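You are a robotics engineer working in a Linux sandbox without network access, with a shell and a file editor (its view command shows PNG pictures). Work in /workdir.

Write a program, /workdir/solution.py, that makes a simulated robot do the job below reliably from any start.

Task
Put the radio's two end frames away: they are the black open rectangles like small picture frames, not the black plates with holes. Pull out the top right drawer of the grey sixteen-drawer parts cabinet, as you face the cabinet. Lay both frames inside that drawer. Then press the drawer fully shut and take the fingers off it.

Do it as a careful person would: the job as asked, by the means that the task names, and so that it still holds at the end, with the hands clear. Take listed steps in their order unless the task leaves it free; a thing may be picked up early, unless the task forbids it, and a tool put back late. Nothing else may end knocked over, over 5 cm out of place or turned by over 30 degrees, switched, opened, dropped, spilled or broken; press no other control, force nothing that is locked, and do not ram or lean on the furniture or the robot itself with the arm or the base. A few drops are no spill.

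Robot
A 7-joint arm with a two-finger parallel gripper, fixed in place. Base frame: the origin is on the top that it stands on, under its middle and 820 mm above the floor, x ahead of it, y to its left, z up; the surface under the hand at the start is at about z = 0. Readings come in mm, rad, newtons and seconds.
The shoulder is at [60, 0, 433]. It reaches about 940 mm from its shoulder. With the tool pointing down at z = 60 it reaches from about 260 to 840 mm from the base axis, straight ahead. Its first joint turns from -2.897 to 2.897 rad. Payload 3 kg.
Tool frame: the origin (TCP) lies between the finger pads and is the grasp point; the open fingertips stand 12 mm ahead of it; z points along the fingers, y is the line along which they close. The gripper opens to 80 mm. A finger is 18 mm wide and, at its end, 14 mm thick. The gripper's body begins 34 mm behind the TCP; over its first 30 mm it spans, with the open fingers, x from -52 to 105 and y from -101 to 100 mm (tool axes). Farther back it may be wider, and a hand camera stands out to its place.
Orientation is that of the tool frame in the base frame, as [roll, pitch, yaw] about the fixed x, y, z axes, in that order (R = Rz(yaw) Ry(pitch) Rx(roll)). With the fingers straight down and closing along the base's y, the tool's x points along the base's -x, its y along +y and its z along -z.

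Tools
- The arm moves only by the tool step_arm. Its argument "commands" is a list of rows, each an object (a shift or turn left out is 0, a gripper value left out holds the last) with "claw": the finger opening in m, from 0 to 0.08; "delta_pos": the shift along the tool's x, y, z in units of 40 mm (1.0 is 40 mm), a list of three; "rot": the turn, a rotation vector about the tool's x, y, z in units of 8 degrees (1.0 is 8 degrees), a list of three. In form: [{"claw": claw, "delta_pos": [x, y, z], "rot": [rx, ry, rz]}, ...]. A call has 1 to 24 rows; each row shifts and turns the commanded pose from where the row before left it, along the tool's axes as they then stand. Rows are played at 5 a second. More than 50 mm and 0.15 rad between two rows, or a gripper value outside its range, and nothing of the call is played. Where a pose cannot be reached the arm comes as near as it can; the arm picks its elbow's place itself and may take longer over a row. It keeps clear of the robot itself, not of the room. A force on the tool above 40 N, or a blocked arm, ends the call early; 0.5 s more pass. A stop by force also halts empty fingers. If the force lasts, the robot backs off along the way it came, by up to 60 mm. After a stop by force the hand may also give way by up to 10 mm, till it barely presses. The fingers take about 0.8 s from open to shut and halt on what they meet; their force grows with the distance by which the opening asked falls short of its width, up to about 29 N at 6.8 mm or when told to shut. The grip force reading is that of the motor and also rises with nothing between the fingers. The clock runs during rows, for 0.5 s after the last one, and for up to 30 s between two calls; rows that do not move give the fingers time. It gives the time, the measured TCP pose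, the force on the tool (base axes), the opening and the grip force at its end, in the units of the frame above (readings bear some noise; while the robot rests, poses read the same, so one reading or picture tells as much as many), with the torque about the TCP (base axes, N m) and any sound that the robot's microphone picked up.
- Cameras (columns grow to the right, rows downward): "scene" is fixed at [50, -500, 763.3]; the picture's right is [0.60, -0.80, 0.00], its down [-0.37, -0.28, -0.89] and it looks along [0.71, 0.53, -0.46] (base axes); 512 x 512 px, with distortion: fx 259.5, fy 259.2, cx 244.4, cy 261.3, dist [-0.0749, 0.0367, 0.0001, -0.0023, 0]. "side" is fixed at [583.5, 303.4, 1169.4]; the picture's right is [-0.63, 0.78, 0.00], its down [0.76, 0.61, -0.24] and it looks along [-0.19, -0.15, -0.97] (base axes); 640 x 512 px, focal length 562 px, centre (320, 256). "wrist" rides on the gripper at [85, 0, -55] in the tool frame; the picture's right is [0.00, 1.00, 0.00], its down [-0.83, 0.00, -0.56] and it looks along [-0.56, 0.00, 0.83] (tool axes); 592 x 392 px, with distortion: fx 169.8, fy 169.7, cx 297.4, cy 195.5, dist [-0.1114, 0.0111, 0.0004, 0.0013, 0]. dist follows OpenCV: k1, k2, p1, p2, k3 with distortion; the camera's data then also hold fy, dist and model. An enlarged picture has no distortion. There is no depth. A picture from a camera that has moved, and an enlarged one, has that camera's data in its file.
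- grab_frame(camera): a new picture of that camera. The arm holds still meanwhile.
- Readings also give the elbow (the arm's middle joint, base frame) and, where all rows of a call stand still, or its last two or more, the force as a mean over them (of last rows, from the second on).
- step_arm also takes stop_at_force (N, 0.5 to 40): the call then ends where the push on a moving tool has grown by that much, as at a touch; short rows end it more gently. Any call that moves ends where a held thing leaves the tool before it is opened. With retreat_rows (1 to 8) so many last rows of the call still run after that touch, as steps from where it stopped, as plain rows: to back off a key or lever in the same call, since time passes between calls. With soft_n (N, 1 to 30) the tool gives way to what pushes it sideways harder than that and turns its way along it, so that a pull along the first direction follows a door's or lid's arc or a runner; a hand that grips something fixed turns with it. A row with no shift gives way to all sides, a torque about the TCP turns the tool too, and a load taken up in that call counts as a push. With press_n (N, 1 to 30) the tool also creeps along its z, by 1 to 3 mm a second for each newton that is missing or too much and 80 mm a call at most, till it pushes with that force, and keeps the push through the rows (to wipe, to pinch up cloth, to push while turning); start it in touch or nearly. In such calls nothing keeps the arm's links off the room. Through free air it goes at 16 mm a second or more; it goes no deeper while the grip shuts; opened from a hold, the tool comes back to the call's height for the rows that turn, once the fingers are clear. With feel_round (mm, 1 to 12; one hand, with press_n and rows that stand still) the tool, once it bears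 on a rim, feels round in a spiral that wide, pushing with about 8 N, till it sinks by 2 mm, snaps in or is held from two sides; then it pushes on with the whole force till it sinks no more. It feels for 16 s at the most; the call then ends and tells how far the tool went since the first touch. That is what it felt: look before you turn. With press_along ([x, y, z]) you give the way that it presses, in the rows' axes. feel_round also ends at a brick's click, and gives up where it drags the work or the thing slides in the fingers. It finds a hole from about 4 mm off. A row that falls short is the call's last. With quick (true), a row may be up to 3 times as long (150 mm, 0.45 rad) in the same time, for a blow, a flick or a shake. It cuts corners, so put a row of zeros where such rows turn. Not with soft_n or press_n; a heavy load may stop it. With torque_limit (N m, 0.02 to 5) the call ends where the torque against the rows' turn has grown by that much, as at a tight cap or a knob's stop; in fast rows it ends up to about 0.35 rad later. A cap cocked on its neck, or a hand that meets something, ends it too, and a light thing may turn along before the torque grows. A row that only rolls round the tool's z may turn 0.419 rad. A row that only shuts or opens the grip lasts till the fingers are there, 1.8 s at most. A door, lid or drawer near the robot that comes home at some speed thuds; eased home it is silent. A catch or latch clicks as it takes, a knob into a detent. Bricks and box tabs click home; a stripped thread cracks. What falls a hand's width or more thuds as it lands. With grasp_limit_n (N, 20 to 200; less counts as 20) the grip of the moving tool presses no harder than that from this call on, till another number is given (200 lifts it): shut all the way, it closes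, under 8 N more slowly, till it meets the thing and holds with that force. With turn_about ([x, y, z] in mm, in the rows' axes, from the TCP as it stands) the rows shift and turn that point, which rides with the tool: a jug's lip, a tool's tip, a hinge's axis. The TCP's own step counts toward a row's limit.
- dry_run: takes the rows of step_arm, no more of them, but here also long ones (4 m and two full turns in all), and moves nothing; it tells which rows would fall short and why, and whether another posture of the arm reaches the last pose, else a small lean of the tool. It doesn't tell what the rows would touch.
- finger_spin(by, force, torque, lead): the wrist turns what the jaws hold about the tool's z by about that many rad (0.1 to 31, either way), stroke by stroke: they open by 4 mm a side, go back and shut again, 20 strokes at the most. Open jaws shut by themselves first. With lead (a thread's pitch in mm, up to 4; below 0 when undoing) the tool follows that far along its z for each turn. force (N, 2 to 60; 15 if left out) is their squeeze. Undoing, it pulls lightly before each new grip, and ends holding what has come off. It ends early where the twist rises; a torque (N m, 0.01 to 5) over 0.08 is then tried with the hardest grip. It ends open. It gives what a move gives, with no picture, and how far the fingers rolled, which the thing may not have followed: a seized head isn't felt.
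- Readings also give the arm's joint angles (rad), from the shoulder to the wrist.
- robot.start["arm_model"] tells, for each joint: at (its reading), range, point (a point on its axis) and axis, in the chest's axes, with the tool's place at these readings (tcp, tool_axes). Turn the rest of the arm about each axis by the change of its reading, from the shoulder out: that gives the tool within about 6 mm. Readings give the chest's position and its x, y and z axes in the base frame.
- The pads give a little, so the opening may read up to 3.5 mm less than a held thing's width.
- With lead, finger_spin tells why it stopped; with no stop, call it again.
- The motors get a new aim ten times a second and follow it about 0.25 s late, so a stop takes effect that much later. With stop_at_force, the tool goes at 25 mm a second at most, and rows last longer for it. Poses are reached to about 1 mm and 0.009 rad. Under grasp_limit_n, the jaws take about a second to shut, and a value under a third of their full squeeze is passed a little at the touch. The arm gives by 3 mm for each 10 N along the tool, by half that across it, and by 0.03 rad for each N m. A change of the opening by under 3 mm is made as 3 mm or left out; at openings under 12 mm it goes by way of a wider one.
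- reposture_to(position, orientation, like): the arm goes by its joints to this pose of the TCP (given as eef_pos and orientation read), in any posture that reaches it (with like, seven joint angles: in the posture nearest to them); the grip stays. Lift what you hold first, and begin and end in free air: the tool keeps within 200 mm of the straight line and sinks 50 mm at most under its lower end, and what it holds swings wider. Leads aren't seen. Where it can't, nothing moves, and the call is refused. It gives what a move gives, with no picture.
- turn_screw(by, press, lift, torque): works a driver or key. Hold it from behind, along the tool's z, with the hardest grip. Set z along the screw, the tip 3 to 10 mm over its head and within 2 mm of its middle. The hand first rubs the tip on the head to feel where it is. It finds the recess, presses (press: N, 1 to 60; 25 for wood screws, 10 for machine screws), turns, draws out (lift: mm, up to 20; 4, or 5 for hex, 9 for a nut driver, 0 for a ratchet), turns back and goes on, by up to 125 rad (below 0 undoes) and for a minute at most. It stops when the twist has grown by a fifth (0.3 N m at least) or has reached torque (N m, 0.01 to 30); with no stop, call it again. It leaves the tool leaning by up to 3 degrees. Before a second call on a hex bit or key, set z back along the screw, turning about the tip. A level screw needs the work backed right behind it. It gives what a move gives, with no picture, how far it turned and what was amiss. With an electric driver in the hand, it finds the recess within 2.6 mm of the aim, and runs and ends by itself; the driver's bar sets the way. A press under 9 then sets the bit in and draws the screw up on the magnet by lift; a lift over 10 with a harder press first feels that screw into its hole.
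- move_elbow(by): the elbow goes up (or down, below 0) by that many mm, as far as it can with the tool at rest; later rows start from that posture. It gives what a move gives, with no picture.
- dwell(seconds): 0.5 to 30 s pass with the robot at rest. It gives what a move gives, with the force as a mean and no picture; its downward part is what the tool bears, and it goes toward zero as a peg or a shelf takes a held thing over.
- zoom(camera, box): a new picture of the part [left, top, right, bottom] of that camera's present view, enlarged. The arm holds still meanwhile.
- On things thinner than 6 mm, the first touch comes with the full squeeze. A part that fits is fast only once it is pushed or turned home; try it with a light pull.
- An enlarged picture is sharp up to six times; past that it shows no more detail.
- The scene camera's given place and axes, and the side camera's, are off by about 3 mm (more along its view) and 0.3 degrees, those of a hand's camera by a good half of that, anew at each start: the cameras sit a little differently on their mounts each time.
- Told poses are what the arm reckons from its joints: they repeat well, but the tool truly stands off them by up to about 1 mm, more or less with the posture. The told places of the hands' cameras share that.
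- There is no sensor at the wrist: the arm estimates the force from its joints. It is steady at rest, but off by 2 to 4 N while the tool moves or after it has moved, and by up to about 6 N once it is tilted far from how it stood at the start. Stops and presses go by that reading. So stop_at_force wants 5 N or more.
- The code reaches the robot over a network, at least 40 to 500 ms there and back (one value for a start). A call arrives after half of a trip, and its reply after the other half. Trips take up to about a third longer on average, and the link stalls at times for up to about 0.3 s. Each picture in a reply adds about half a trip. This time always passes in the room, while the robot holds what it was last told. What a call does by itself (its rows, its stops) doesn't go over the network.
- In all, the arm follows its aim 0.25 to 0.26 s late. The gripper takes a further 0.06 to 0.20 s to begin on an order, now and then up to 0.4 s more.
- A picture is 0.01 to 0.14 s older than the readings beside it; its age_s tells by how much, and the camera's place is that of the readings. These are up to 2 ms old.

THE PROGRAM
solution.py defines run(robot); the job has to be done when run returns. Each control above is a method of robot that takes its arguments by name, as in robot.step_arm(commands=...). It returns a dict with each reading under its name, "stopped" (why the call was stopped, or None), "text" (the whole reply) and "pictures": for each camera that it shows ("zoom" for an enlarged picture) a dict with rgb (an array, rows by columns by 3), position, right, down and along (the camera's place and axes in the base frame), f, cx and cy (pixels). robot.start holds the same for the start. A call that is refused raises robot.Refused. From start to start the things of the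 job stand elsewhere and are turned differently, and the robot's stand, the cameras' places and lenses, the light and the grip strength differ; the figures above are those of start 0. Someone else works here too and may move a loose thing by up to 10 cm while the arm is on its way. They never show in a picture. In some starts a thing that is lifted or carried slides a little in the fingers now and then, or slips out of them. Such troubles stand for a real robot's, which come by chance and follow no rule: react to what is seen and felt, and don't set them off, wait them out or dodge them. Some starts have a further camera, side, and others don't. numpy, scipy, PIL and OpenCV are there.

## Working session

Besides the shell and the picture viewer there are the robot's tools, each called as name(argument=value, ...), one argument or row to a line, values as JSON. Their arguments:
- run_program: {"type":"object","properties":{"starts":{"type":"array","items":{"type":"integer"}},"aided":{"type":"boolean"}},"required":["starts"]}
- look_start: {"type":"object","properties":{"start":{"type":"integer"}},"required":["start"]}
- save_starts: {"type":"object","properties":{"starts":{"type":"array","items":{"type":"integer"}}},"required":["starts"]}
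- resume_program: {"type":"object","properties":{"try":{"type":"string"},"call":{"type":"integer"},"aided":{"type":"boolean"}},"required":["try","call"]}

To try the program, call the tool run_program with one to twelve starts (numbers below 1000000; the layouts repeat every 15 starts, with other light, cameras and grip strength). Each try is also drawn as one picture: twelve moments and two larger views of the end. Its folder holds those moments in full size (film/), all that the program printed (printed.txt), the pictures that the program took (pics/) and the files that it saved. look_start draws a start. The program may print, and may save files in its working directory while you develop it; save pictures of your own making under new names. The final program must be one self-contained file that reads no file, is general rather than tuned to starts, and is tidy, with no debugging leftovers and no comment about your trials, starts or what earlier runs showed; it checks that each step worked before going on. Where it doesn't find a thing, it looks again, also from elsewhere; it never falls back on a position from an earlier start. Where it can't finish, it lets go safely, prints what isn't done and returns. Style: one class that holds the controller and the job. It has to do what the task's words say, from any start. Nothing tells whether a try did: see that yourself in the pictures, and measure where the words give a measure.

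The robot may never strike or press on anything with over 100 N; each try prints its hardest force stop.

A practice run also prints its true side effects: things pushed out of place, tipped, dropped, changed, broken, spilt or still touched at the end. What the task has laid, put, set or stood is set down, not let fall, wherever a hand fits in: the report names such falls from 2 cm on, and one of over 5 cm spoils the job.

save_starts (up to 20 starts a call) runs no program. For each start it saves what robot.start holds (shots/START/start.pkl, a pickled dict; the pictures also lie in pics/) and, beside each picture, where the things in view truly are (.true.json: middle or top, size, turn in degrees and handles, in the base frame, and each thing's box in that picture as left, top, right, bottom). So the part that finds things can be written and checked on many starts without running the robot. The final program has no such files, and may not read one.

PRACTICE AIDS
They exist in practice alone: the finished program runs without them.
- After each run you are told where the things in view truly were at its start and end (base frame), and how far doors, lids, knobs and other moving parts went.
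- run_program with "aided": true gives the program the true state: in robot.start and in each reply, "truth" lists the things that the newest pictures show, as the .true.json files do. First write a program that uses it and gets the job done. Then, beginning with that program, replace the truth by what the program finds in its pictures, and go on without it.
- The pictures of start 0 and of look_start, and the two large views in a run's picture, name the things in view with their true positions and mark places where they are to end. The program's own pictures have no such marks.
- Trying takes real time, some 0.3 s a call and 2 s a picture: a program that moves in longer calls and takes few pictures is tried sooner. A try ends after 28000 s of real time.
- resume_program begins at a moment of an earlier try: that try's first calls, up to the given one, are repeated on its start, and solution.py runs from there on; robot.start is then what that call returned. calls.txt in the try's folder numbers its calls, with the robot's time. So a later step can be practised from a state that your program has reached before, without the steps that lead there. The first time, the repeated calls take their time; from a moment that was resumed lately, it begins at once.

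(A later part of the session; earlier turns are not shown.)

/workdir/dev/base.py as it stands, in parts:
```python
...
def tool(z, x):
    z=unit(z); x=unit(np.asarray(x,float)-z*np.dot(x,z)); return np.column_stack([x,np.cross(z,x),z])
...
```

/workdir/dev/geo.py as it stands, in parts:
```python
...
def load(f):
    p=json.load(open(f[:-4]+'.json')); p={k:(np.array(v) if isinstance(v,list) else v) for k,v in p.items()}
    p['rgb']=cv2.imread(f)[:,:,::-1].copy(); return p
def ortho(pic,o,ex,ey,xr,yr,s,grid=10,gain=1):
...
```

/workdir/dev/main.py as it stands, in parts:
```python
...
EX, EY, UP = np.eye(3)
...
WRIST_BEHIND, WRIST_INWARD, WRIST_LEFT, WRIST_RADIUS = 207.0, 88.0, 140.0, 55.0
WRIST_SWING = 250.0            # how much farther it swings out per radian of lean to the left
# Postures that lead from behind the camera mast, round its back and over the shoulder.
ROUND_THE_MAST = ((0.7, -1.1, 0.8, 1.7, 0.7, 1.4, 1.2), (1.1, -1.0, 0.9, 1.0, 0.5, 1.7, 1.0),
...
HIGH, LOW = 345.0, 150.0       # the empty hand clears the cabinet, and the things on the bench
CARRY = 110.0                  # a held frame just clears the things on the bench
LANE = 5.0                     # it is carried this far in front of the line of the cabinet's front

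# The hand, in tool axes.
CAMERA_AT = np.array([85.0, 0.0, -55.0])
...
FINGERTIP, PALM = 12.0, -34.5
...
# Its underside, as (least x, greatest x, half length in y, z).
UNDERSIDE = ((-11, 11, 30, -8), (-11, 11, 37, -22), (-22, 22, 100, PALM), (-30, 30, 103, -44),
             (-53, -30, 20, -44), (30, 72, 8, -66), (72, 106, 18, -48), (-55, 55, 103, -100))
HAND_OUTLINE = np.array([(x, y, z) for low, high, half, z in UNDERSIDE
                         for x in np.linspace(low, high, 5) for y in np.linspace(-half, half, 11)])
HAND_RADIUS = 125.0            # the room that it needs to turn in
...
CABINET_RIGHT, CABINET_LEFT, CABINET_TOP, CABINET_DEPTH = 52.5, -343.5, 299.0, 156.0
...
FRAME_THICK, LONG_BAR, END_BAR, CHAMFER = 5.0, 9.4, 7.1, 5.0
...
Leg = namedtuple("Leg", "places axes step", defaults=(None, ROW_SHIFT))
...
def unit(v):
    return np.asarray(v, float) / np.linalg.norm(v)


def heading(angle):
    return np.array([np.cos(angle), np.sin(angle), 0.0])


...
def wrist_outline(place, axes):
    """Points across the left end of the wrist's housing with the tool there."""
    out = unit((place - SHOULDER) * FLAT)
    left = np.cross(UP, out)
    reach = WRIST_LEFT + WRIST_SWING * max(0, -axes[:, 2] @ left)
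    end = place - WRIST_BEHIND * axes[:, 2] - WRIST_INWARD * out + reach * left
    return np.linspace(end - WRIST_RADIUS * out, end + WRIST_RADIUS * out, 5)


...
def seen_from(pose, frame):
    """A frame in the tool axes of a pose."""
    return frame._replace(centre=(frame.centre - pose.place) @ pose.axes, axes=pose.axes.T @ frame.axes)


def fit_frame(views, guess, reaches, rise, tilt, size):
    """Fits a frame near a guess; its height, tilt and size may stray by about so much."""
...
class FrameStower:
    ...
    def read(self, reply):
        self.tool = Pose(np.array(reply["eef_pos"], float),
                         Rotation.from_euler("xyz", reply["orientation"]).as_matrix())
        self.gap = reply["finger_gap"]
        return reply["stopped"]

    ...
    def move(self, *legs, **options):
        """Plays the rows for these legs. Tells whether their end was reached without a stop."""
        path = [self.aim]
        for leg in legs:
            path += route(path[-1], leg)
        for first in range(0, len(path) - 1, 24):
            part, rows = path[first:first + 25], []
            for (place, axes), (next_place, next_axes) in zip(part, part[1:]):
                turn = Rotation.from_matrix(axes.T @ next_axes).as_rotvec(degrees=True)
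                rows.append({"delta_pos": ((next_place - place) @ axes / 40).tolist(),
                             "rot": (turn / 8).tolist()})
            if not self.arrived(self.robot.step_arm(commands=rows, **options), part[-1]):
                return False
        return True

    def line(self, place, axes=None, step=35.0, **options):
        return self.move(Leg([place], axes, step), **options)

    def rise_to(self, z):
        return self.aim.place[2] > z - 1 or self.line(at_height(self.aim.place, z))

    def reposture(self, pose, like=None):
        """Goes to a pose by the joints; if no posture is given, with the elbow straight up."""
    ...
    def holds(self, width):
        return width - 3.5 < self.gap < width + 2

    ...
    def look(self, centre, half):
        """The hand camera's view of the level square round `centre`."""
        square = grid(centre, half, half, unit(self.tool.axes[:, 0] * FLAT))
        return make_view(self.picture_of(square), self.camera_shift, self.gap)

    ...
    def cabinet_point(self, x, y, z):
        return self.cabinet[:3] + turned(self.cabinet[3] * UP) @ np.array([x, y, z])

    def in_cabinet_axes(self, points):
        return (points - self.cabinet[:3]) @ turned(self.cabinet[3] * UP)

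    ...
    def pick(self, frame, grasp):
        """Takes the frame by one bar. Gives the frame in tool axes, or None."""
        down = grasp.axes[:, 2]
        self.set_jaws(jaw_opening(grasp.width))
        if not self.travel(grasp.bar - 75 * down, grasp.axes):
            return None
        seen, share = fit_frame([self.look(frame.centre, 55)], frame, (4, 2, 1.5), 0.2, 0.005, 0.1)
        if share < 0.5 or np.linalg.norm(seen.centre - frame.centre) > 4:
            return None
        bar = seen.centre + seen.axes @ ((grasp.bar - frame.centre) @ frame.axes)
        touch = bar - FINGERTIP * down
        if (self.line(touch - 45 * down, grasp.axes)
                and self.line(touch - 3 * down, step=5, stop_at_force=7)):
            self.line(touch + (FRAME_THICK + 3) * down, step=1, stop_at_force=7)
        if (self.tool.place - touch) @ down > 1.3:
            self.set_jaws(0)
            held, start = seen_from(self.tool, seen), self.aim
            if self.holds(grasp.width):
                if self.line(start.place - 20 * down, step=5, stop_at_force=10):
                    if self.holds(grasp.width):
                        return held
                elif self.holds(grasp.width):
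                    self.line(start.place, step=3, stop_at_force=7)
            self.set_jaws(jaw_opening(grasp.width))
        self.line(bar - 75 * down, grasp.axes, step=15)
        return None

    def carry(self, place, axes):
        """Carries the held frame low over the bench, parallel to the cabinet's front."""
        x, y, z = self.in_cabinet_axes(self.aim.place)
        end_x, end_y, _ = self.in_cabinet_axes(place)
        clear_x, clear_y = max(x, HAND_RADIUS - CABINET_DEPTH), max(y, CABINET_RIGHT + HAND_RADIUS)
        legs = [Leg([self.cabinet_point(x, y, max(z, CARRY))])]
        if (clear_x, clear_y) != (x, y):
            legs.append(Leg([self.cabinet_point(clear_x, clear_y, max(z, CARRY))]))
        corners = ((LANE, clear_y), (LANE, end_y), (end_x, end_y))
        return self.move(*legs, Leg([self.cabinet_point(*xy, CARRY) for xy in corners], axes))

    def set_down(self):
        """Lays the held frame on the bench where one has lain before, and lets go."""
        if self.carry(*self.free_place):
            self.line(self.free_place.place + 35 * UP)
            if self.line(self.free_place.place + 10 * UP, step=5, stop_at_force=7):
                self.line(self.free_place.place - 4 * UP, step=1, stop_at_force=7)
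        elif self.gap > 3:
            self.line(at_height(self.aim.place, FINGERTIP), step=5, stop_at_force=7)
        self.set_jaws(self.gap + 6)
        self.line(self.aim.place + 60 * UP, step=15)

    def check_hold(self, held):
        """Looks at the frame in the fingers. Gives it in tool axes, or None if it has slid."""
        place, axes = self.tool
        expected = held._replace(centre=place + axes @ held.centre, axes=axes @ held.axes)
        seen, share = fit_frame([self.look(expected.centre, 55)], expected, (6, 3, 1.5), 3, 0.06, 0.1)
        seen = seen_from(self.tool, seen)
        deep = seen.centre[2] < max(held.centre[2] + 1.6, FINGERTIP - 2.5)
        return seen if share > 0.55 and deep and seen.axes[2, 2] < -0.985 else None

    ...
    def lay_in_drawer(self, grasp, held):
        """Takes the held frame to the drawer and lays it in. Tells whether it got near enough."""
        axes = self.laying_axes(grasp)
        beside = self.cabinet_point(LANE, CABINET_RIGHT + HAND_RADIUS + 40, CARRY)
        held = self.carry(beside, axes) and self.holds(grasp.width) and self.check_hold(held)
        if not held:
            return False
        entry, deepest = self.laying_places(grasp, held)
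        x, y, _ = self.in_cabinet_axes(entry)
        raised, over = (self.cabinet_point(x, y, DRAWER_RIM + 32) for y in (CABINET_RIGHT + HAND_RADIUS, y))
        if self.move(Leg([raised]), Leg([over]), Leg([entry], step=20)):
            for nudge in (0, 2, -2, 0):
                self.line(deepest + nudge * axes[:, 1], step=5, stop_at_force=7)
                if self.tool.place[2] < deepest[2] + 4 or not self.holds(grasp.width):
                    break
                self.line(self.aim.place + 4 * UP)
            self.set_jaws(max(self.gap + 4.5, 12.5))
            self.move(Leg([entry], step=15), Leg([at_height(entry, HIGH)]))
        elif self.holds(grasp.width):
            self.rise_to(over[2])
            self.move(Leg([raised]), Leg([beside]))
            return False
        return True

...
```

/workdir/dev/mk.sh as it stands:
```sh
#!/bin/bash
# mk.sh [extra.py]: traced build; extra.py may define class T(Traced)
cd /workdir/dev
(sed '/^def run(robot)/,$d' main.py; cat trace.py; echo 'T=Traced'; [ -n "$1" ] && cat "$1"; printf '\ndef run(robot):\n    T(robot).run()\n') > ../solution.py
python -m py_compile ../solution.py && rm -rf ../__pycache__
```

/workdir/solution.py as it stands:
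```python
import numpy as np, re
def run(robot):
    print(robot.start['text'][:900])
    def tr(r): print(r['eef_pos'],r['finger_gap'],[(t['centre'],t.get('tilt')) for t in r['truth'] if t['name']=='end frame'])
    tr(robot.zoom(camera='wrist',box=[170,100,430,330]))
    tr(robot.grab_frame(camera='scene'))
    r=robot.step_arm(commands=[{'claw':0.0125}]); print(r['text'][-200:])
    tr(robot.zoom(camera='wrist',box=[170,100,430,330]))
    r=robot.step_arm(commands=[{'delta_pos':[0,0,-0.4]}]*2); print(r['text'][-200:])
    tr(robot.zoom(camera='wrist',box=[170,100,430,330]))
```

resume_program(
  try="028_start11",
  call=112,
  aided=true,
)

```text
start 11: the program crashed; ended at 188 s after 1 calls; force stops 1, the hardest at 40 N; side effects: end frame is still touched; end frame was dropped, not set down; picture: runs/029_start11/film.png
truly, at the start (base frame, mm): top right parts cabinet drawer middle [283.0, 657.0, 248.0], slid to 0.0 (shut 0.0, open 125.0); end frame middle [477.0, 115.0, 4.0], turned -42.0 degrees; end frame middle [538.0, 229.0, 6.0], turned 30.0 degrees
truly, at the end (base frame, mm): top right parts cabinet drawer middle [197.0, 572.0, 248.0], slid to 121.2 (shut 0.0, open 125.0); end frame middle [206.0, 576.0, 253.0], turned -135.0 degrees; top right parts cabinet drawer inside top [198.0, 573.0, 231.0], turned -45.0 degrees; end frame middle [540.0, 226.0, 5.0], turned 28.0 degrees; red toroid core middle [182.0, 681.0, 235.0], turned -32.0 degrees; quartz crystal middle [253.0, 608.0, 160.0], turned -49.0 degrees; quartz crystal middle [262.0, 643.0, 160.0], turned -31.0 degrees; spare control knob middle [176.0, 688.0, 165.0], turned -53.0 degrees; second right parts cabinet drawer middle [283.0, 657.0, 175.0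], slid to 0.0 (shut 0.0, open 125.0); top third parts cabinet drawer middle [214.0, 726.0, 248.0], slid to 0.0 (shut 0.0, open 125.0); hexagon coax adapter middle [247.0, 616.0, 91.0], turned -57.0 degrees; second third parts cabinet drawer middle [214.0, 726.0, 175.0], slid to 0.0 (shut 0.0, open 125.0); third right parts cabinet drawer middle [283.0, 657.0, 102.0], slid to 0.0 (shut 0.0, open 125.0); white power resistor middle [168.0, 696.0, 89.0], turned -63.0 degrees; charger's contact lid middle [278.0, 470.0, 67.0], turned to 0.0 degrees (shut 0.0, open 110.0); third third parts cabinet drawer middle [214.0, 726.0, 102.0], slid to 0.0 (shut 0.0, open 125.0)
truly, parts that move: top right parts cabinet drawer slides from 0 (shut) to 125 (open) mm: 0 at the start, 0 to 121.6 on the way, 121.2 at the end; top third parts cabinet drawer slides from 0 (shut) to 125 (open) mm: 0 at the start, 0 to 0 on the way, 0 at the end; top second parts cabinet drawer slides from 0 (shut) to 125 (open) mm: 0 at the start, 0 to 0 on the way, 0 at the end; second third parts cabinet drawer slides from 0 (shut) to 125 (open) mm: 0 at the start, 0 to 0 on the way, 0 at the end; second right parts cabinet drawer slides from 0 (shut) to 125 (open) mm: 0 at the start, 0 to 0 on the way, 0 at the end; second second parts cabinet drawer slides from 0 (shut) to 125 (open) mm: 0 at the start, 0 to 0 on the way, 0 at the end; top left parts cabinet drawer slides from 0 (shut) to 125 (open) mm: 0 at the start, 0 to 0 on the way, 0 at the end; third third parts cabinet drawer slides from 0 (shut) to 125 (open) mm: 0 at the start, 0 to 0 on the way, 0 at the end
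time: 188.0
eef_pos: [176.9, 548.5, 260.1]
orientation: [-3.067, 0.0, -0.78]
contact_force: [-1.0, -1.7, 0.6]
ft_torque: [0.27, -0.17, 0.09]
finger_gap: 5.9
grip_force: 29.8
joint angles: [0.96, 0.286, 0.401, 2.222, -0.264, 0.607, -0.805]
elbow: [126.1, 150.9, 714.9]
joints allow a turn about the tool's z of: [3.142, -3.316]
chest position: [0.1, -0.0, 433.0]
chest axes: [[1.0, 0.0, 0.0], [0.0, 1.0, 0.0], [0.0, 0.0, 1.0]]
stops so far: 1, the hardest at 40 N
stopped in row 7: the force on the tool passed its limit at 40 N (the readings are from after the stop); the commanded pose is now the measured one
Traceback (most recent call last):
  File "solution.py", line 5, in run
    tr(robot.zoom(camera='wrist',box=[170,100,430,330]))
    ~~^^^^^^^^^^^^^^^^^^^^^^^^^^^^^^^^^^^^^^^^^^^^^^^^^^
  File "solution.py", line 4, in tr
    def tr(r): print(r['eef_pos'],r['finger_gap'],[(t['centre'],t.get('tilt')) for t in r['truth'] if t['name']=='end frame'])
                     ~^^^^^^^^^^^
KeyError: 'eef_pos'
```

```bash
cd /workdir/dev; python - <<'EOF'
from geo import *
ims=[]
for f,c in (('../shots/12/pics/000_side.png',(592.5,364.5,180)),('../shots/0/pics/000_side.png',(592.5,415,180))):
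    try: p=load(f)
    except Exception as e: print(e); continue
    a=np.radians(c[2]); ex=np.array([np.cos(a),np.sin(a),0]); ey=np.array([-np.sin(a),np.cos(a),0])
    ims.append(ortho(p,[c[0],c[1],5],ey,ex,(-200,620),(-170,480),1.15,grid=100,gain=1.2))
cv2.imwrite('m.png',np.hstack(ims))
EOF
```

```text
(no output)
```

View /workdir/dev/m.png

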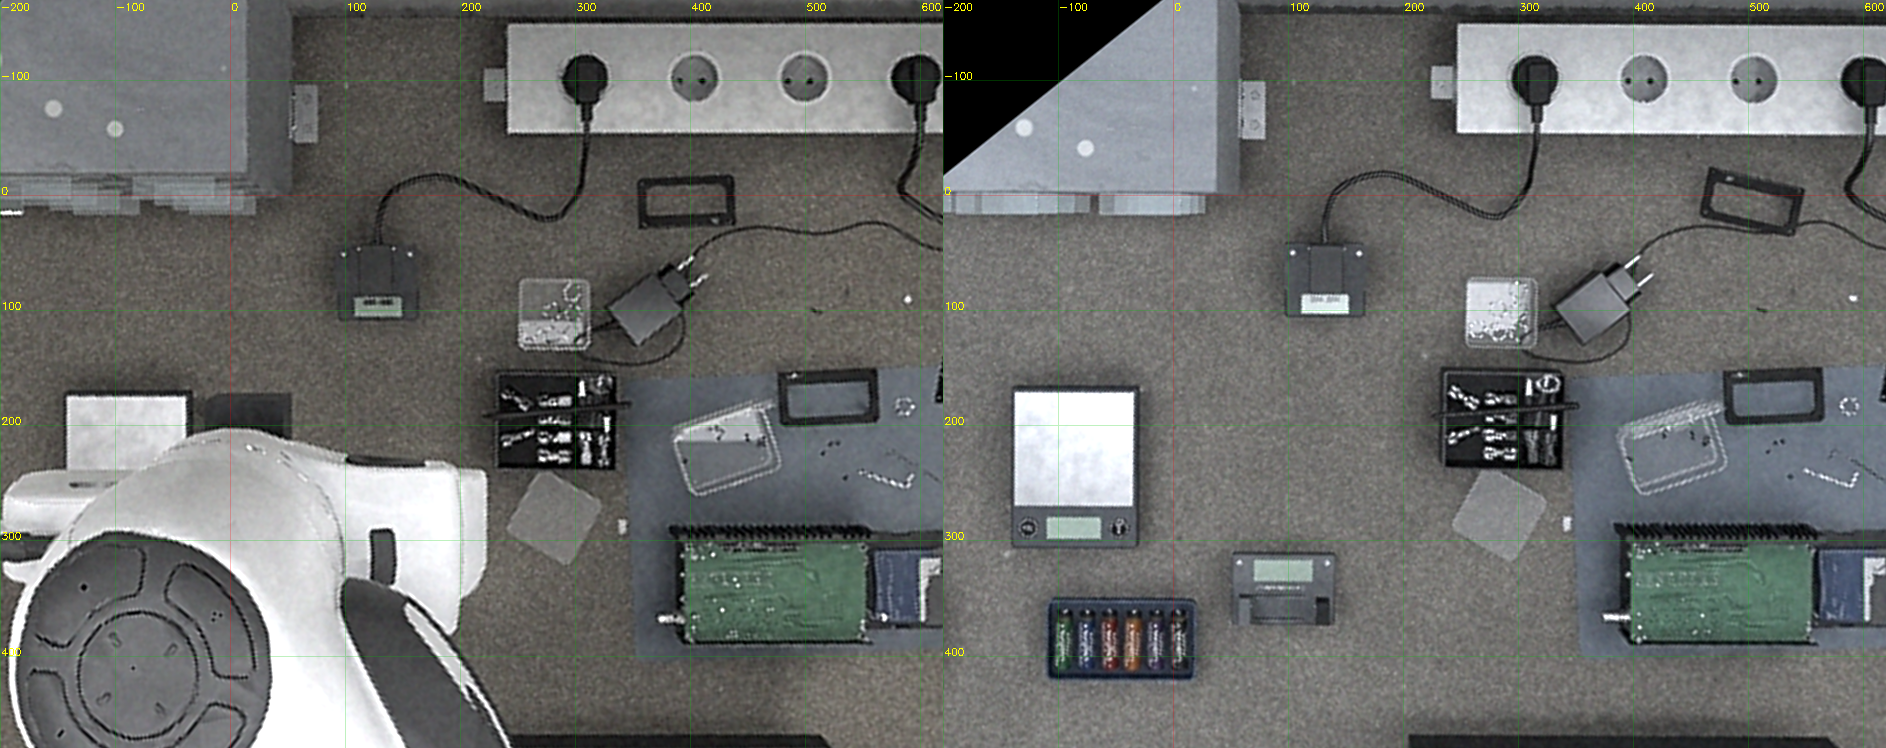

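```bash
cd /workdir; python - <<'EOF'
p='dev/main.py'; s=open(p).read()
def rep(a,b,n=1):
    global s
    assert s.count(a)==n,(a,s.count(a)); s=s.replace(a,b)
rep('''UNDERSIDE = ((-11, 11, 30, -8), (-11, 11, 37, -22), (-22, 22, 100, PALM), (-30, 30, 103, -44),
             (-53, -30, 20, -44), (30, 72, 8, -66), (72, 106, 18, -48), (-55, 55, 103, -100))
''','''UNDERSIDE = ((-8, 8, 23, 2), (-11, 11, 30, -8), (-11, 11, 37, -22), (-22, 22, 100, PALM),
             (-30, 30, 103, -44), (-53, -30, 20, -44), (30, 72, 8, -66), (72, 106, 18, -48),
             (-55, 55, 103, -100))
''')
rep('''    def rise_to(self, z):''','''    def ease_to(self, place, creep, force=7):
        """Goes to a place, the last `creep` mm very slowly. Tells whether nothing was touched."""
        way = place - self.aim.place
        near = place - creep * unit(way)
        return ((np.linalg.norm(way) < creep + 1 or self.line(near, step=5, stop_at_force=force))
                and self.line(place, step=1, stop_at_force=force))

    def rise_to(self, z):''')
rep('''        if (self.line(touch - 45 * down, grasp.axes)
                and self.line(touch - 3 * down, step=5, stop_at_force=7)):
            self.line(touch + (FRAME_THICK + 3) * down, step=1, stop_at_force=7)
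''','''        if self.line(touch - 45 * down, grasp.axes):
            self.ease_to(touch + (FRAME_THICK + 3) * down, 11)
''')
rep('''            if self.line(self.free_place.place + 10 * UP, step=5, stop_at_force=7):
                self.line(self.free_place.place - 4 * UP, step=1, stop_at_force=7)
''','''            self.ease_to(self.free_place.place - 4 * UP, 14)
''')
rep('''                self.line(deepest + nudge * axes[:, 1], step=5, stop_at_force=7)
''','''                self.ease_to(deepest + nudge * axes[:, 1], 5)
''')
rep('''    def carry(self, place, axes):
        """Carries the held frame low over the bench, parallel to the cabinet's front."""
''','''    def low_way(self, place, axes):
        """The legs that take a held frame low over the bench, parallel to the cabinet's front."""
''')
rep('''        corners = ((LANE, clear_y), (LANE, end_y), (end_x, end_y))
        return self.move(*legs, Leg([self.cabinet_point(*xy, CARRY) for xy in corners], axes))
''','''        corners = ((LANE, max(y, LANE_END)), (LANE, max(end_y, LANE_END)), (end_x, end_y))
        return legs + [Leg([self.cabinet_point(*xy, CARRY) for xy in corners], axes)]
''')
rep('''        if self.carry(*self.free_place):''','''        if self.move(*self.low_way(*self.free_place)):''')
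rep('''        beside = self.cabinet_point(LANE, CABINET_RIGHT + HAND_RADIUS + 40, CARRY)
        held = self.carry(beside, axes) and self.holds(grasp.width) and self.check_hold(held)
''','''        beside = self.cabinet_point(LANE, CABINET_RIGHT + HAND_RADIUS + 40, LOW)
        legs = self.low_way(self.cabinet_point(LANE, LANE_END, CARRY), axes) + [Leg([beside])]
        held = self.move(*legs) and self.holds(grasp.width) and self.check_hold(held)
''')
rep('''LANE = 5.0                     # it is carried this far in front of the line of the cabinet's front
''','''LANE = 5.0                     # it is carried this far in front of the line of the cabinet's front
LANE_END = 275.0               # nearer to the drawer, the wrist has to be above that
''')
open(p,'w').write(s)
EOF
cat > dev/exp11.py <<'EOF'
exec_dummy=None
EOF
rm dev/exp11.py; sed -i 's/^DROPS=.*/DROPS=[[(56,170,322),(56,140,322),(56,100,322),(56,75,322)]]/' dev/exp10.py; dev/mk.sh exp10.py
```

```text
(no output)
```

run_program(
  starts=[97,4,3],
  aided=true,
)

```text
start 97: the program ran to its end; ended at 1169 s after 686 calls; force stops 0; side effects: end frame was dropped, not set down; end frame was dropped, not set down; picture: runs/030_start97/film.png
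truly, at the start (base frame, mm): top right parts cabinet drawer middle [212.0, 728.0, 248.0], slid to 0.0 (shut 0.0, open 125.0); end frame middle [406.0, 185.0, 4.0], turned -42.0 degrees; end frame middle [474.0, 330.0, 5.0], turned -143.0 degrees
truly, at the end (base frame, mm): top right parts cabinet drawer middle [212.0, 728.0, 248.0], slid to -0.0 (shut 0.0, open 125.0); end frame middle [91.0, 655.0, 3.0], turned 44.0 degrees; end frame middle [111.0, 650.0, 8.0], turned 151.0 degrees; red toroid core middle [111.0, 752.0, 235.0], turned -32.0 degrees; top third parts cabinet drawer middle [143.0, 797.0, 248.0], slid to 0.0 (shut 0.0, open 125.0); spare control knob middle [105.0, 759.0, 165.0], turned -53.0 degrees; second right parts cabinet drawer middle [212.0, 728.0, 175.0], slid to 0.0 (shut 0.0, open 125.0); top second parts cabinet drawer middle [75.0, 865.0, 248.0], slid to 0.0 (shut 0.0, open 125.0); second third parts cabinet drawer middle [143.0, 797.0, 175.0], slid to 0.0 (shut 0.0, open 125.0); second second parts cabinet drawer middle [75.0, 865.0, 175.0], slid to 0.0 (shut 0.0, open 125.0); hexagon coax adapter middle [176.0, 687.0, 91.0], turned -57.0 degrees; third right parts cabinet drawer middle [212.0, 728.0, 102.0], slid to 0.0 (shut 0.0, open 125.0); third third parts cabinet drawer middle [143.0, 797.0, 102.0], slid to 0.0 (shut 0.0, open 125.0); top left parts cabinet drawer middle [6.0, 934.0, 248.0], slid to 0.0 (shut 0.0, open 125.0); third second parts cabinet drawer middle [75.0, 865.0, 102.0], slid to 0.0 (shut 0.0, open 125.0); charger's contact lid middle [208.0, 540.0, 67.0], turned to -0.0 degrees (shut 0.0, open 110.0)
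truly, parts that move: top right parts cabinet drawer slides from 0 (shut) to 125 (open) mm: 0 at the start, 0 to 122.6 on the way, -0 at the end; clear screw box lid turns from 0 (shut) to 175 (open) degrees: 95 at the start, 95 to 95 on the way, 95 at the end; top third parts cabinet drawer slides from 0 (shut) to 125 (open) mm: 0 at the start, 0 to 0 on the way, 0 at the end; top second parts cabinet drawer slides from 0 (shut) to 125 (open) mm: 0 at the start, 0 to 0 on the way, 0 at the end; second third parts cabinet drawer slides from 0 (shut) to 125 (open) mm: 0 at the start, 0 to 0 on the way, 0 at the end; second right parts cabinet drawer slides from 0 (shut) to 125 (open) mm: 0 at the start, 0 to 0 on the way, 0 at the end; second second parts cabinet drawer slides from 0 (shut) to 125 (open) mm: 0 at the start, 0 to 0 on the way, 0 at the end; top left parts cabinet drawer slides from 0 (shut) to 125 (open) mm: 0 at the start, 0 to 0 on the way, 0 at the end
got [173, 521, 6] 1  | 
pick c1 w11 t0 8.8  | hand 1.00 1.3 2.0  | DROP 56 170 322 | got [31, 349, 5] 1  | 
pick c16 w7 t0 8.7  | hand 0.98 1.6 2.0 SLID | got [115, 523, 7] 1  | 
pick c0 w7 t0 6.0  | hand 0.98 1.4 2.3  | DROP 56 140 322 | got [157, 96, 1] 2 [([157, 98, 4], 0), ([24, 467, 6], 4)] | FETCH | got [157, 96, 2] 2  | 
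pick c0 w11 t0 FAIL z12.3  | got [157, 96, 4] 2  | 
pick c0 w11 t0 9.5  | got [137, 514, 7] 2  | 
pick c1 w11 t0 7.9  | hand 0.90 1.7 2.5 SLID | got [137, 515, 7] 1  | 
pick c1 w11 t0 8.0  | hand 0.84 -0.4 4.1  | DROP 56 100 322 | NONE [57, 99, 6] [([59, 0, 4], 180), ([24, 467, 6], 4)] | got [23, 467, 8] 3  | 
pick c0 w11 t0 4.7  | hand 0.91 1.7 4.5  | DROP 56 75 322 | NONE [57, 75, 6] [([67, -33, 4], 180), ([57, -15, 9], 180)] | NONE [200, 275, 51] [([67, -33, 4], 180), ([57, -15, 9], 180)] | NONE [392, -48, 51] [([67, -33, 4], 180), ([57, -15, 9], 180)] | NONE [54, -21, 6] [([67, -33, 4], 180), ([57, -15, 9], 180)] | NONE [78, -25, 28] [([67, -33, 4], 180), ([57, -15, 9], 180)] | NONE [392, -8, 51] [([67, -33, 4], 180), ([57, -15, 9], 180)] | NONE [200, 276, 51] [([67, -33, 4], 180), ([57, -15, 9], 180)] | NONE [53, -21, 6] [([67, -33, 4], 180), ([57, -15, 9], 180)] | NONE [70, -11, 28] [([67, -33, 4], 180), ([57, -15, 9], 180)] | FETCH | got [68, -34, 5] 3  | 
pick c33 w12 t0 FAIL z22.1  | got [67, -34, 3] 3  | 
pick c39 w7 t0 FAIL z22.2  | got [67, -35, 1] 4 [([67, -33, 4], 180), ([56, -16, 9], 180)] | 
pick c31 w12 t0 FAIL z22.2  | NONE [77, -25, 28] [([65, -34, 4], 180), ([56, -16, 9], 180)] | NONE [200, 276, 51] [([65, -34, 4], 180), ([56, -16, 9], 180)] | NONE [74, -23, 28] [([65, -34, 4], 180), ([56, -16, 9], 180)] | NONE [83, -28, 28] [([65, -34, 4], 180), ([56, -16, 9], 180)] | FETCH | got [66, -35, 5] 3  | 
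pick c59 w7 t0 FAIL z22.5  | got [66, -35, 3] 4  | 
pick c35 w12 t0 FAIL z22.3  | got [66, -35, 3] 3  | 
pick c59 w7 t0 FAIL z22.2  | NONE [76, -26, 28] [([65, -34, 4], 180), ([55, -16, 9], 180)] | NONE [194, 310, 28] [([65, -34, 4], 180), ([55, -16, 9], 180)] | NONE [52, -22, 6] [([65, -34, 4], 180), ([55, -16, 9], 180)] | NONE [82, -28, 28] [([65, -34, 4], 180), ([55, -16, 9], 180)] | FETCH | got [66, -35, 5] 3  | got [66, -35, 5] 3  | NONE [392, -7, 51] [([65, -34, 4], 180), ([55, -16, 9], 180)] | got [66, -35, 7] 2  | got [66, -35, 4] 3  | Stopped: a frame was not found.
Not done: 2 of the end frames not laid in the drawer.
wrist (73, [80.0, -54.0, 77.0], 0.28) |

start 4: the program ran to its end; ended at 418 s after 293 calls; force stops 0; side effects: end frame was dropped, not set down; end frame was dropped, not set down; picture: runs/030_start4/film.png
truly, at the start (base frame, mm): top right parts cabinet drawer middle [665.0, 364.0, 248.0], slid to 0.0 (shut 0.0, open 125.0); end frame middle [418.0, -156.0, 4.0], turned -87.0 degrees; end frame middle [574.0, -115.0, 4.0], turned 80.0 degrees; red toroid core middle [639.0, 464.0, 235.0], turned -80.0 degrees; top third parts cabinet drawer middle [665.0, 461.0, 248.0], slid to 0.0 (shut 0.0, open 125.0); second right parts cabinet drawer middle [665.0, 364.0, 175.0], slid to 0.0 (shut 0.0, open 125.0)
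truly, at the end (base frame, mm): top right parts cabinet drawer middle [665.0, 364.0, 248.0], slid to -0.0 (shut 0.0, open 125.0); end frame middle [658.0, 227.0, 2.0], turned 20.0 degrees; end frame middle [695.0, 228.0, 7.0], turned 19.0 degrees; second right parts cabinet drawer middle [665.0, 364.0, 175.0], slid to 0.0 (shut 0.0, open 125.0); top third parts cabinet drawer middle [665.0, 461.0, 248.0], slid to 0.0 (shut 0.0, open 125.0); third right parts cabinet drawer middle [665.0, 364.0, 102.0], slid to 0.0 (shut 0.0, open 125.0); second third parts cabinet drawer middle [665.0, 461.0, 175.0], slid to 0.0 (shut 0.0, open 125.0); charger's contact lid middle [529.0, 234.0, 67.0], turned to -0.0 degrees (shut 0.0, open 110.0); top second parts cabinet drawer middle [665.0, 558.0, 248.0], slid to 0.0 (shut 0.0, open 125.0); cell charger plug middle [687.0, 60.0, 36.0], turned -90.0 degrees; third third parts cabinet drawer middle [665.0, 461.0, 102.0], slid to 0.0 (shut 0.0, open 125.0); AA cell charger middle [518.0, 234.0, 31.0], turned -91.0 degrees; cell charger cord middle [598.0, 134.0, 12.0]; bottom right parts cabinet drawer middle [665.0, 364.0, 29.0], slid to 0.0 (shut 0.0, open 125.0); second second parts cabinet drawer middle [665.0, 558.0, 175.0], slid to 0.0 (shut 0.0, open 125.0); clear nut tub middle [491.0, 84.0, 12.0], turned -91.0 degrees
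truly, parts that move: top right parts cabinet drawer slides from 0 (shut) to 125 (open) mm: 0 at the start, 0 to 122.9 on the way, -0 at the end; top third parts cabinet drawer slides from 0 (shut) to 125 (open) mm: 0 at the start, 0 to 0 on the way, 0 at the end; second right parts cabinet drawer slides from 0 (shut) to 125 (open) mm: 0 at the start, 0 to 0 on the way, 0 at the end; top second parts cabinet drawer slides from 0 (shut) to 125 (open) mm: 0 at the start, 0 to 0 on the way, 0 at the end; second third parts cabinet drawer slides from 0 (shut) to 125 (open) mm: 0 at the start, 0 to 0 on the way, 0 at the end; second second parts cabinet drawer slides from 0 (shut) to 125 (open) mm: 0 at the start, 0 to 0 on the way, 0 at the end; top left parts cabinet drawer slides from 0 (shut) to 125 (open) mm: 0 at the start, 0 to 0 on the way, 0 at the end; charger's contact lid turns from 0 (shut) to 110 (open) degrees: -0 at the start, -0 to -0 on the way, -0 at the end
got [175, 521, 6] 1  | 
pick c1 w11 t0 8.7  | hand 0.95 1.1 2.0  | DROP 56 170 322 | got [51, 263, 23] 16  | z 247.5 | 
pick c0 w7 t16 4.7  | hand 1.00 1.3 1.9  | DROP 56 140 322 | got [-66, 137, 4] 0  | FETCH | got [-65, 138, 5] 1  | 
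pick c48 w7 t0 FAIL z18.0  | got [-65, 138, 7] 1  | 
pick c48 w7 t0 FAIL z17.6  | got [-65, 138, 5] 1  | 
pick c48 w7 t0 FAIL z17.7  | got [19, 480, 7] 4  | 
pick c19 w11 t0 6.2  | hand 0.92 2.2 4.6  | DROP 56 100 322 | got [-65, 138, 6] 0  | FETCH | got [-65, 138, 7] 0  | 
pick c48 w7 t0 FAIL z17.5  | got [-64, 138, 9] 0  | 
pick c48 w7 t0 FAIL z17.5  | got [-102, 137, 9] 0  | Stopped: a frame lies where the hand has no room.
Not done: 2 of the end frames not laid in the drawer.
wrist (7, [-29.0, 152.0, 62.0], 0.35) |

start 3: the program ran to its end; ended at 389 s after 216 calls; force stops 0; side effects: end frame was dropped, not set down; end frame was dropped, not set down; picture: runs/030_start3/film.png
truly, at the start (base frame, mm): top right parts cabinet drawer middle [141.0, 799.0, 248.0], slid to 0.0 (shut 0.0, open 125.0); end frame middle [335.0, 256.0, 4.0], turned -42.0 degrees; end frame middle [375.0, 475.0, 3.0], turned 152.0 degrees
truly, at the end (base frame, mm): top right parts cabinet drawer middle [141.0, 799.0, 248.0], slid to -0.0 (shut 0.0, open 125.0); end frame middle [292.0, 680.0, 3.0], turned 31.0 degrees; end frame middle [-167.0, 870.0, 3.0], turned 161.0 degrees; second right parts cabinet drawer middle [141.0, 799.0, 175.0], slid to 0.0 (shut 0.0, open 125.0); top third parts cabinet drawer middle [73.0, 867.0, 248.0], slid to 0.0 (shut 0.0, open 125.0); charger's contact lid middle [137.0, 611.0, 67.0], turned to -0.0 degrees (shut 0.0, open 110.0); third right parts cabinet drawer middle [141.0, 799.0, 102.0], slid to 0.0 (shut 0.0, open 125.0); cell charger plug middle [372.0, 599.0, 36.0], turned -45.0 degrees; second third parts cabinet drawer middle [73.0, 867.0, 175.0], slid to 0.0 (shut 0.0, open 125.0);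 cell charger cord middle [257.0, 588.0, 12.0]; AA cell charger middle [129.0, 603.0, 31.0], turned -45.0 degrees; clear nut tub middle [217.0, 477.0, 12.0], turned -46.0 degrees; black fineliner middle [161.0, 419.0, 42.0], turned 140.0 degrees; bottom right parts cabinet drawer middle [141.0, 799.0, 29.0], slid to -0.0 (shut 0.0, open 125.0); third third parts cabinet drawer middle [73.0, 867.0, 102.0], slid to 0.0 (shut 0.0, open 125.0); mains adapter middle [282.0, 425.0, 13.0], turned -97.0 degrees
truly, parts that move: top right parts cabinet drawer slides from 0 (shut) to 125 (open) mm: 0 at the start, 0 to 122.6 on the way, -0 at the end; top third parts cabinet drawer slides from 0 (shut) to 125 (open) mm: 0 at the start, 0 to 0 on the way, 0 at the end; top second parts cabinet drawer slides from 0 (shut) to 125 (open) mm: 0 at the start, 0 to 0 on the way, 0 at the end; second third parts cabinet drawer slides from 0 (shut) to 125 (open) mm: 0 at the start, 0 to 0 on the way, 0 at the end; second right parts cabinet drawer slides from 0 (shut) to 125 (open) mm: 0 at the start, 0 to 0 on the way, 0 at the end; second second parts cabinet drawer slides from 0 (shut) to 125 (open) mm: 0 at the start, 0 to 0 on the way, 0 at the end; top left parts cabinet drawer slides from 0 (shut) to 125 (open) mm: 0 at the start, 0 to 0 on the way, 0 at the end; third third parts cabinet drawer slides from 0 (shut) to 125 (open) mm: 0 at the start, 0 to 0 on the way, 0 at the end
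got [174, 521, 7] 0  | 
pick c0 w11 t0 7.6  | hand 0.98 1.9 2.0 SLID | got [172, 519, 7] 0  | 
pick c1 w11 t0 7.6  | hand 0.98 1.5 2.2  | DROP 56 170 322 | got [-95, 189, 5] 0  | FETCH | NONE [61, 43, 5] [([-93, 191, 3], 0), ([-7, 395, 3], 0)] | got [-9, 394, 4] 1  | 
pick c5 w7 t0 8.8  | got [172, 526, 7] 1  | 
pick c2 w7 t0 7.0  | hand 1.00 1.1 1.7  | DROP 56 140 322 | got [-95, 189, 5] 1  | FETCH | NONE [61, 43, 5] [([-93, 191, 3], 0), ([97, -268, 3], 180)] | NONE [392, -41, 50] [([-93, 191, 3], 0), ([97, -268, 3], 180)] | got [-95, 189, 5] 1  | Stopped: a frame lies where the hand has no room.
Not done: 2 of the end frames not laid in the drawer.
wrist (94, [31.0, -0.0, 267.0], -0.53) |
```

```bash
cd /workdir; cat > dev/exp12.py <<'EOF'
class Proxy:
    def __init__(s,r): s.r=r; s.Refused=r.Refused; s.start=r.start; s.truth=[]
    def __getattr__(s,n):
        f=getattr(s.r,n)
        def g(**k):
            r=f(**k)
            if n=='zoom' and 'truth' in r: s.truth=[t for t in r['truth'] if t['name']=='end frame']
            return r
        return g
def bar_depth(f): return f.centre@f.axes[:,2]/f.axes[2,2]
class T(Traced):
    def __init__(s,robot): super().__init__(Proxy(robot))
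    def probe(s,held,tag):
        place,axes=s.tool
        e=held._replace(centre=place+axes@held.centre,axes=axes@held.axes)
        seen,share=fit_frame([s.look(e.centre,55)],e,(6,3,1.5),3,0.06,0.1); seen=seen_from(s.tool,seen)
        t=min(s.robot.truth,key=lambda t:np.linalg.norm(np.array(t['centre'])-place))
        s.p(tag,'%.2f'%share,'c',seen.centre[2],'bar',bar_depth(seen),'tilt',np.degrees(np.arccos(-seen.axes[2,2])),'true',place[2]-t['centre'][2]-2.5,t.get('tilt'))
    def pick(s,frame,grasp):
        held=super().pick(frame,grasp)
        if held:
            s.p('bar',bar_depth(held),'z',s.tool.place[2]-20); s.probe(held,'\n  lifted')
        return held
    def check_hold(s,held):
        s.probe(held,'\n  150'); s.line(s.aim.place-40*UP+30*heading(s.cabinet[3]+np.pi/2)); s.probe(held,'\n  110'); s.line(s.aim.place+40*UP-30*heading(s.cabinet[3]+np.pi/2))
        return super().check_hold(held)
EOF
dev/mk.sh exp12.py
```

```text
(no output)
```

run_program(
  starts=[3,4],
  aided=true,
)

```text
start 3: the program ran to its end; ended at 180 s after 102 calls; force stops 0; side effects: none; picture: runs/031_start3/film.png
truly, at the start (base frame, mm): top right parts cabinet drawer middle [141.0, 799.0, 248.0], slid to 0.0 (shut 0.0, open 125.0); end frame middle [335.0, 256.0, 4.0], turned -42.0 degrees; end frame middle [375.0, 475.0, 3.0], turned 152.0 degrees
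truly, at the end (base frame, mm): top right parts cabinet drawer middle [141.0, 799.0, 248.0], slid to -0.0 (shut 0.0, open 125.0); end frame middle [128.0, 807.0, 233.0], turned -135.0 degrees; top right parts cabinet drawer inside top [143.0, 800.0, 231.0], turned -45.0 degrees; end frame middle [121.0, 798.0, 238.0], turned -135.0 degrees; red toroid core middle [40.0, 822.0, 235.0], turned -32.0 degrees; red toroid core middle [53.0, 850.0, 235.0], turned -35.0 degrees; top third parts cabinet drawer middle [73.0, 867.0, 248.0], slid to 0.0 (shut 0.0, open 125.0); red toroid core middle [74.0, 869.0, 235.0], turned -36.0 degrees; quartz crystal middle [112.0, 750.0, 160.0], turned -49.0 degrees; second right parts cabinet drawer middle [141.0, 799.0, 175.0], slid to 0.0 (shut 0.0, open 125.0); spare control knob middle [35.0, 830.0, 165.0], turned -53.0 degrees; second third parts cabinet drawer middle [73.0, 867.0, 175.0], slid to 0.0 (shut 0.0, open 125.0); top second parts cabinet drawer middle [4.0, 936.0, 248.0], slid to 0.0 (shut 0.0, open 125.0); hexagon coax adapter middle [106.0, 757.0, 91.0], turned -57.0 degrees; third right parts cabinet drawer middle [141.0, 799.0, 102.0], slid to 0.0 (shut 0.0, open 125.0); second second parts cabinet drawer middle [4.0, 936.0, 175.0], slid to 0.0 (shut 0.0, open 125.0)
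truly, parts that move: top right parts cabinet drawer slides from 0 (shut) to 125 (open) mm: 0 at the start, 0 to 122.9 on the way, -0 at the end; top third parts cabinet drawer slides from 0 (shut) to 125 (open) mm: 0 at the start, 0 to 0 on the way, 0 at the end; top second parts cabinet drawer slides from 0 (shut) to 125 (open) mm: 0 at the start, 0 to 0 on the way, 0 at the end; second third parts cabinet drawer slides from 0 (shut) to 125 (open) mm: 0 at the start, 0 to 0 on the way, 0 at the end; second right parts cabinet drawer slides from 0 (shut) to 125 (open) mm: 0 at the start, 0 to 0 on the way, 0 at the end; second second parts cabinet drawer slides from 0 (shut) to 125 (open) mm: 0 at the start, 0 to 0 on the way, 0 at the end; top left parts cabinet drawer slides from 0 (shut) to 125 (open) mm: 0 at the start, 0 to 0 on the way, 0 at the end; third third parts cabinet drawer slides from 0 (shut) to 125 (open) mm: 0 at the start, 0 to 0 on the way, 0 at the end

pick [352, 268, 6] c0 w11 7.8 | bar 7.8 z 13.4 | 
  lifted 0.95 c 8.6 bar 9.1 tilt 1.6 true 6.9 0 | 
  150 0.82 c 7.0 bar 7.7 tilt 4.0 true 7.1 0 | 
  110 0.98 c 8.9 bar 9.3 tilt 1.6 true 6.5 0 | hand 0.82 -0.9 4.1  | z 258.9 | dark 2237 | 
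pick [367, 460, 4] c6 w7 8.2 | bar 8.2 z 12.3 | 
  lifted 0.89 c 10.4 bar 11.0 tilt 2.1 true 7.8 0 | 
  150 1.00 c 9.0 bar 9.4 tilt 1.3 true 7.9 0 | 
  110 0.97 c 8.8 bar 8.4 tilt 1.3 true 8.0 0 | hand 1.00 0.7 1.3  | z 258.2 | dark 1067 | wrist (96, [31.0, 0.0, 268.0], -0.46) |

start 4: the program ran to its end; ended at 164 s after 105 calls; force stops 0; side effects: none; picture: runs/031_start4/film.png
truly, at the start (base frame, mm): top right parts cabinet drawer middle [665.0, 364.0, 248.0], slid to 0.0 (shut 0.0, open 125.0); end frame middle [418.0, -156.0, 4.0], turned -87.0 degrees; end frame middle [574.0, -115.0, 4.0], turned 80.0 degrees; red toroid core middle [639.0, 464.0, 235.0], turned -80.0 degrees; top third parts cabinet drawer middle [665.0, 461.0, 248.0], slid to 0.0 (shut 0.0, open 125.0); second right parts cabinet drawer middle [665.0, 364.0, 175.0], slid to 0.0 (shut 0.0, open 125.0)
truly, at the end (base frame, mm): top right parts cabinet drawer middle [665.0, 364.0, 248.0], slid to -0.0 (shut 0.0, open 125.0); end frame middle [658.0, 377.0, 233.0], turned -180.0 degrees; top right parts cabinet drawer inside top [667.0, 364.0, 231.0], turned -90.0 degrees; end frame middle [647.0, 377.0, 238.0], turned -180.0 degrees; red toroid core middle [610.0, 453.0, 235.0], turned -77.0 degrees; red toroid core middle [639.0, 464.0, 235.0], turned -80.0 degrees; top third parts cabinet drawer middle [665.0, 461.0, 248.0], slid to 0.0 (shut 0.0, open 125.0); red toroid core middle [667.0, 461.0, 235.0], turned -81.0 degrees; second right parts cabinet drawer middle [665.0, 364.0, 175.0], slid to 0.0 (shut 0.0, open 125.0); spare control knob middle [612.0, 462.0, 165.0], turned -98.0 degrees; second third parts cabinet drawer middle [665.0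, 461.0, 175.0], slid to 0.0 (shut 0.0, open 125.0); top second parts cabinet drawer middle [665.0, 558.0, 248.0], slid to 0.0 (shut 0.0, open 125.0); hexagon coax adapter middle [611.0, 360.0, 91.0], turned -102.0 degrees; third right parts cabinet drawer middle [665.0, 364.0, 102.0], slid to 0.0 (shut 0.0, open 125.0); second second parts cabinet drawer middle [665.0, 558.0, 175.0], slid to 0.0 (shut 0.0, open 125.0); white power resistor middle [611.0, 473.0, 89.0], turned -108.0 degrees
truly, parts that move: top right parts cabinet drawer slides from 0 (shut) to 125 (open) mm: 0 at the start, 0 to 121.5 on the way, -0 at the end; top third parts cabinet drawer slides from 0 (shut) to 125 (open) mm: 0 at the start, 0 to 0 on the way, 0 at the end; second right parts cabinet drawer slides from 0 (shut) to 125 (open) mm: 0 at the start, 0 to 0 on the way, 0 at the end; top second parts cabinet drawer slides from 0 (shut) to 125 (open) mm: 0 at the start, 0 to 0 on the way, 0 at the end; second third parts cabinet drawer slides from 0 (shut) to 125 (open) mm: 0 at the start, 0 to 0 on the way, 0 at the end; second second parts cabinet drawer slides from 0 (shut) to 125 (open) mm: 0 at the start, 0 to 0 on the way, 0 at the end; top left parts cabinet drawer slides from 0 (shut) to 125 (open) mm: 0 at the start, 0 to 0 on the way, 0 at the end; charger's contact lid turns from 0 (shut) to 110 (open) degrees: -0 at the start, -0 to -0 on the way, -0 at the end

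pick [438, -162, 5] c1 w11 9.0 | bar 9.1 z 14.0 | 
  lifted 0.92 c 10.0 bar 10.3 tilt 1.5 true 7.5 0 | 
  150 0.95 c 10.2 bar 10.6 tilt 1.9 true 8.1 0 | 
  110 0.95 c 9.7 bar 10.0 tilt 1.7 true 7.9 0 | hand 0.95 0.9 1.9  | z 257.7 | dark 2163 | 
pick [557, -113, 7] c28 w8 8.7 | bar 8.4 z 14.8 | 
  lifted 1.00 c 9.7 bar 9.5 tilt 0.8 true 8.3 3 | 
  150 1.00 c 9.5 bar 9.3 tilt 0.8 true 8.1 3 | 
  110 1.00 c 9.5 bar 9.2 tilt 0.9 true 8.0 3 | hand 0.98 0.9 0.8  | z 256.2 | dark 1030 | wrist (46, [6.0, 217.0, 149.0], 0.49) |
```

```bash
cd /workdir; python - <<'EOF'
p='dev/main.py'; s=open(p).read()
def rep(a,b,n=1):
    global s
    assert s.count(a)==n,(a,s.count(a)); s=s.replace(a,b)
rep('''max(held.centre[2] + 1.6, FINGERTIP - 2.5)''','''max(held.centre[2] + 2.4, FINGERTIP - 1.2)''')
rep('''WRIST_SWING = 250.0            # how much farther it swings out per radian of lean to the left
''','')
rep('''    left = np.cross(UP, out)
    reach = WRIST_LEFT + WRIST_SWING * max(0, -axes[:, 2] @ left)
    end = place - WRIST_BEHIND * axes[:, 2] - WRIST_INWARD * out + reach * left
''','''    end = place - WRIST_BEHIND * axes[:, 2] - WRIST_INWARD * out + WRIST_LEFT * np.cross(UP, out)
''')
rep('''                return False
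        return np.linalg.norm(self.aim.place - place) < 0.5''','''                return False
        elif place[2] < LOW and self.in_cabinet_axes(place)[1] < LANE_END:
            self.reposture(self.aim)   # turning the hand may have swung the wrist over the drawer
        return np.linalg.norm(self.aim.place - place) < 0.5''')
open(p,'w').write(s)
EOF
dev/mk.sh
```

```text
(no output)
```

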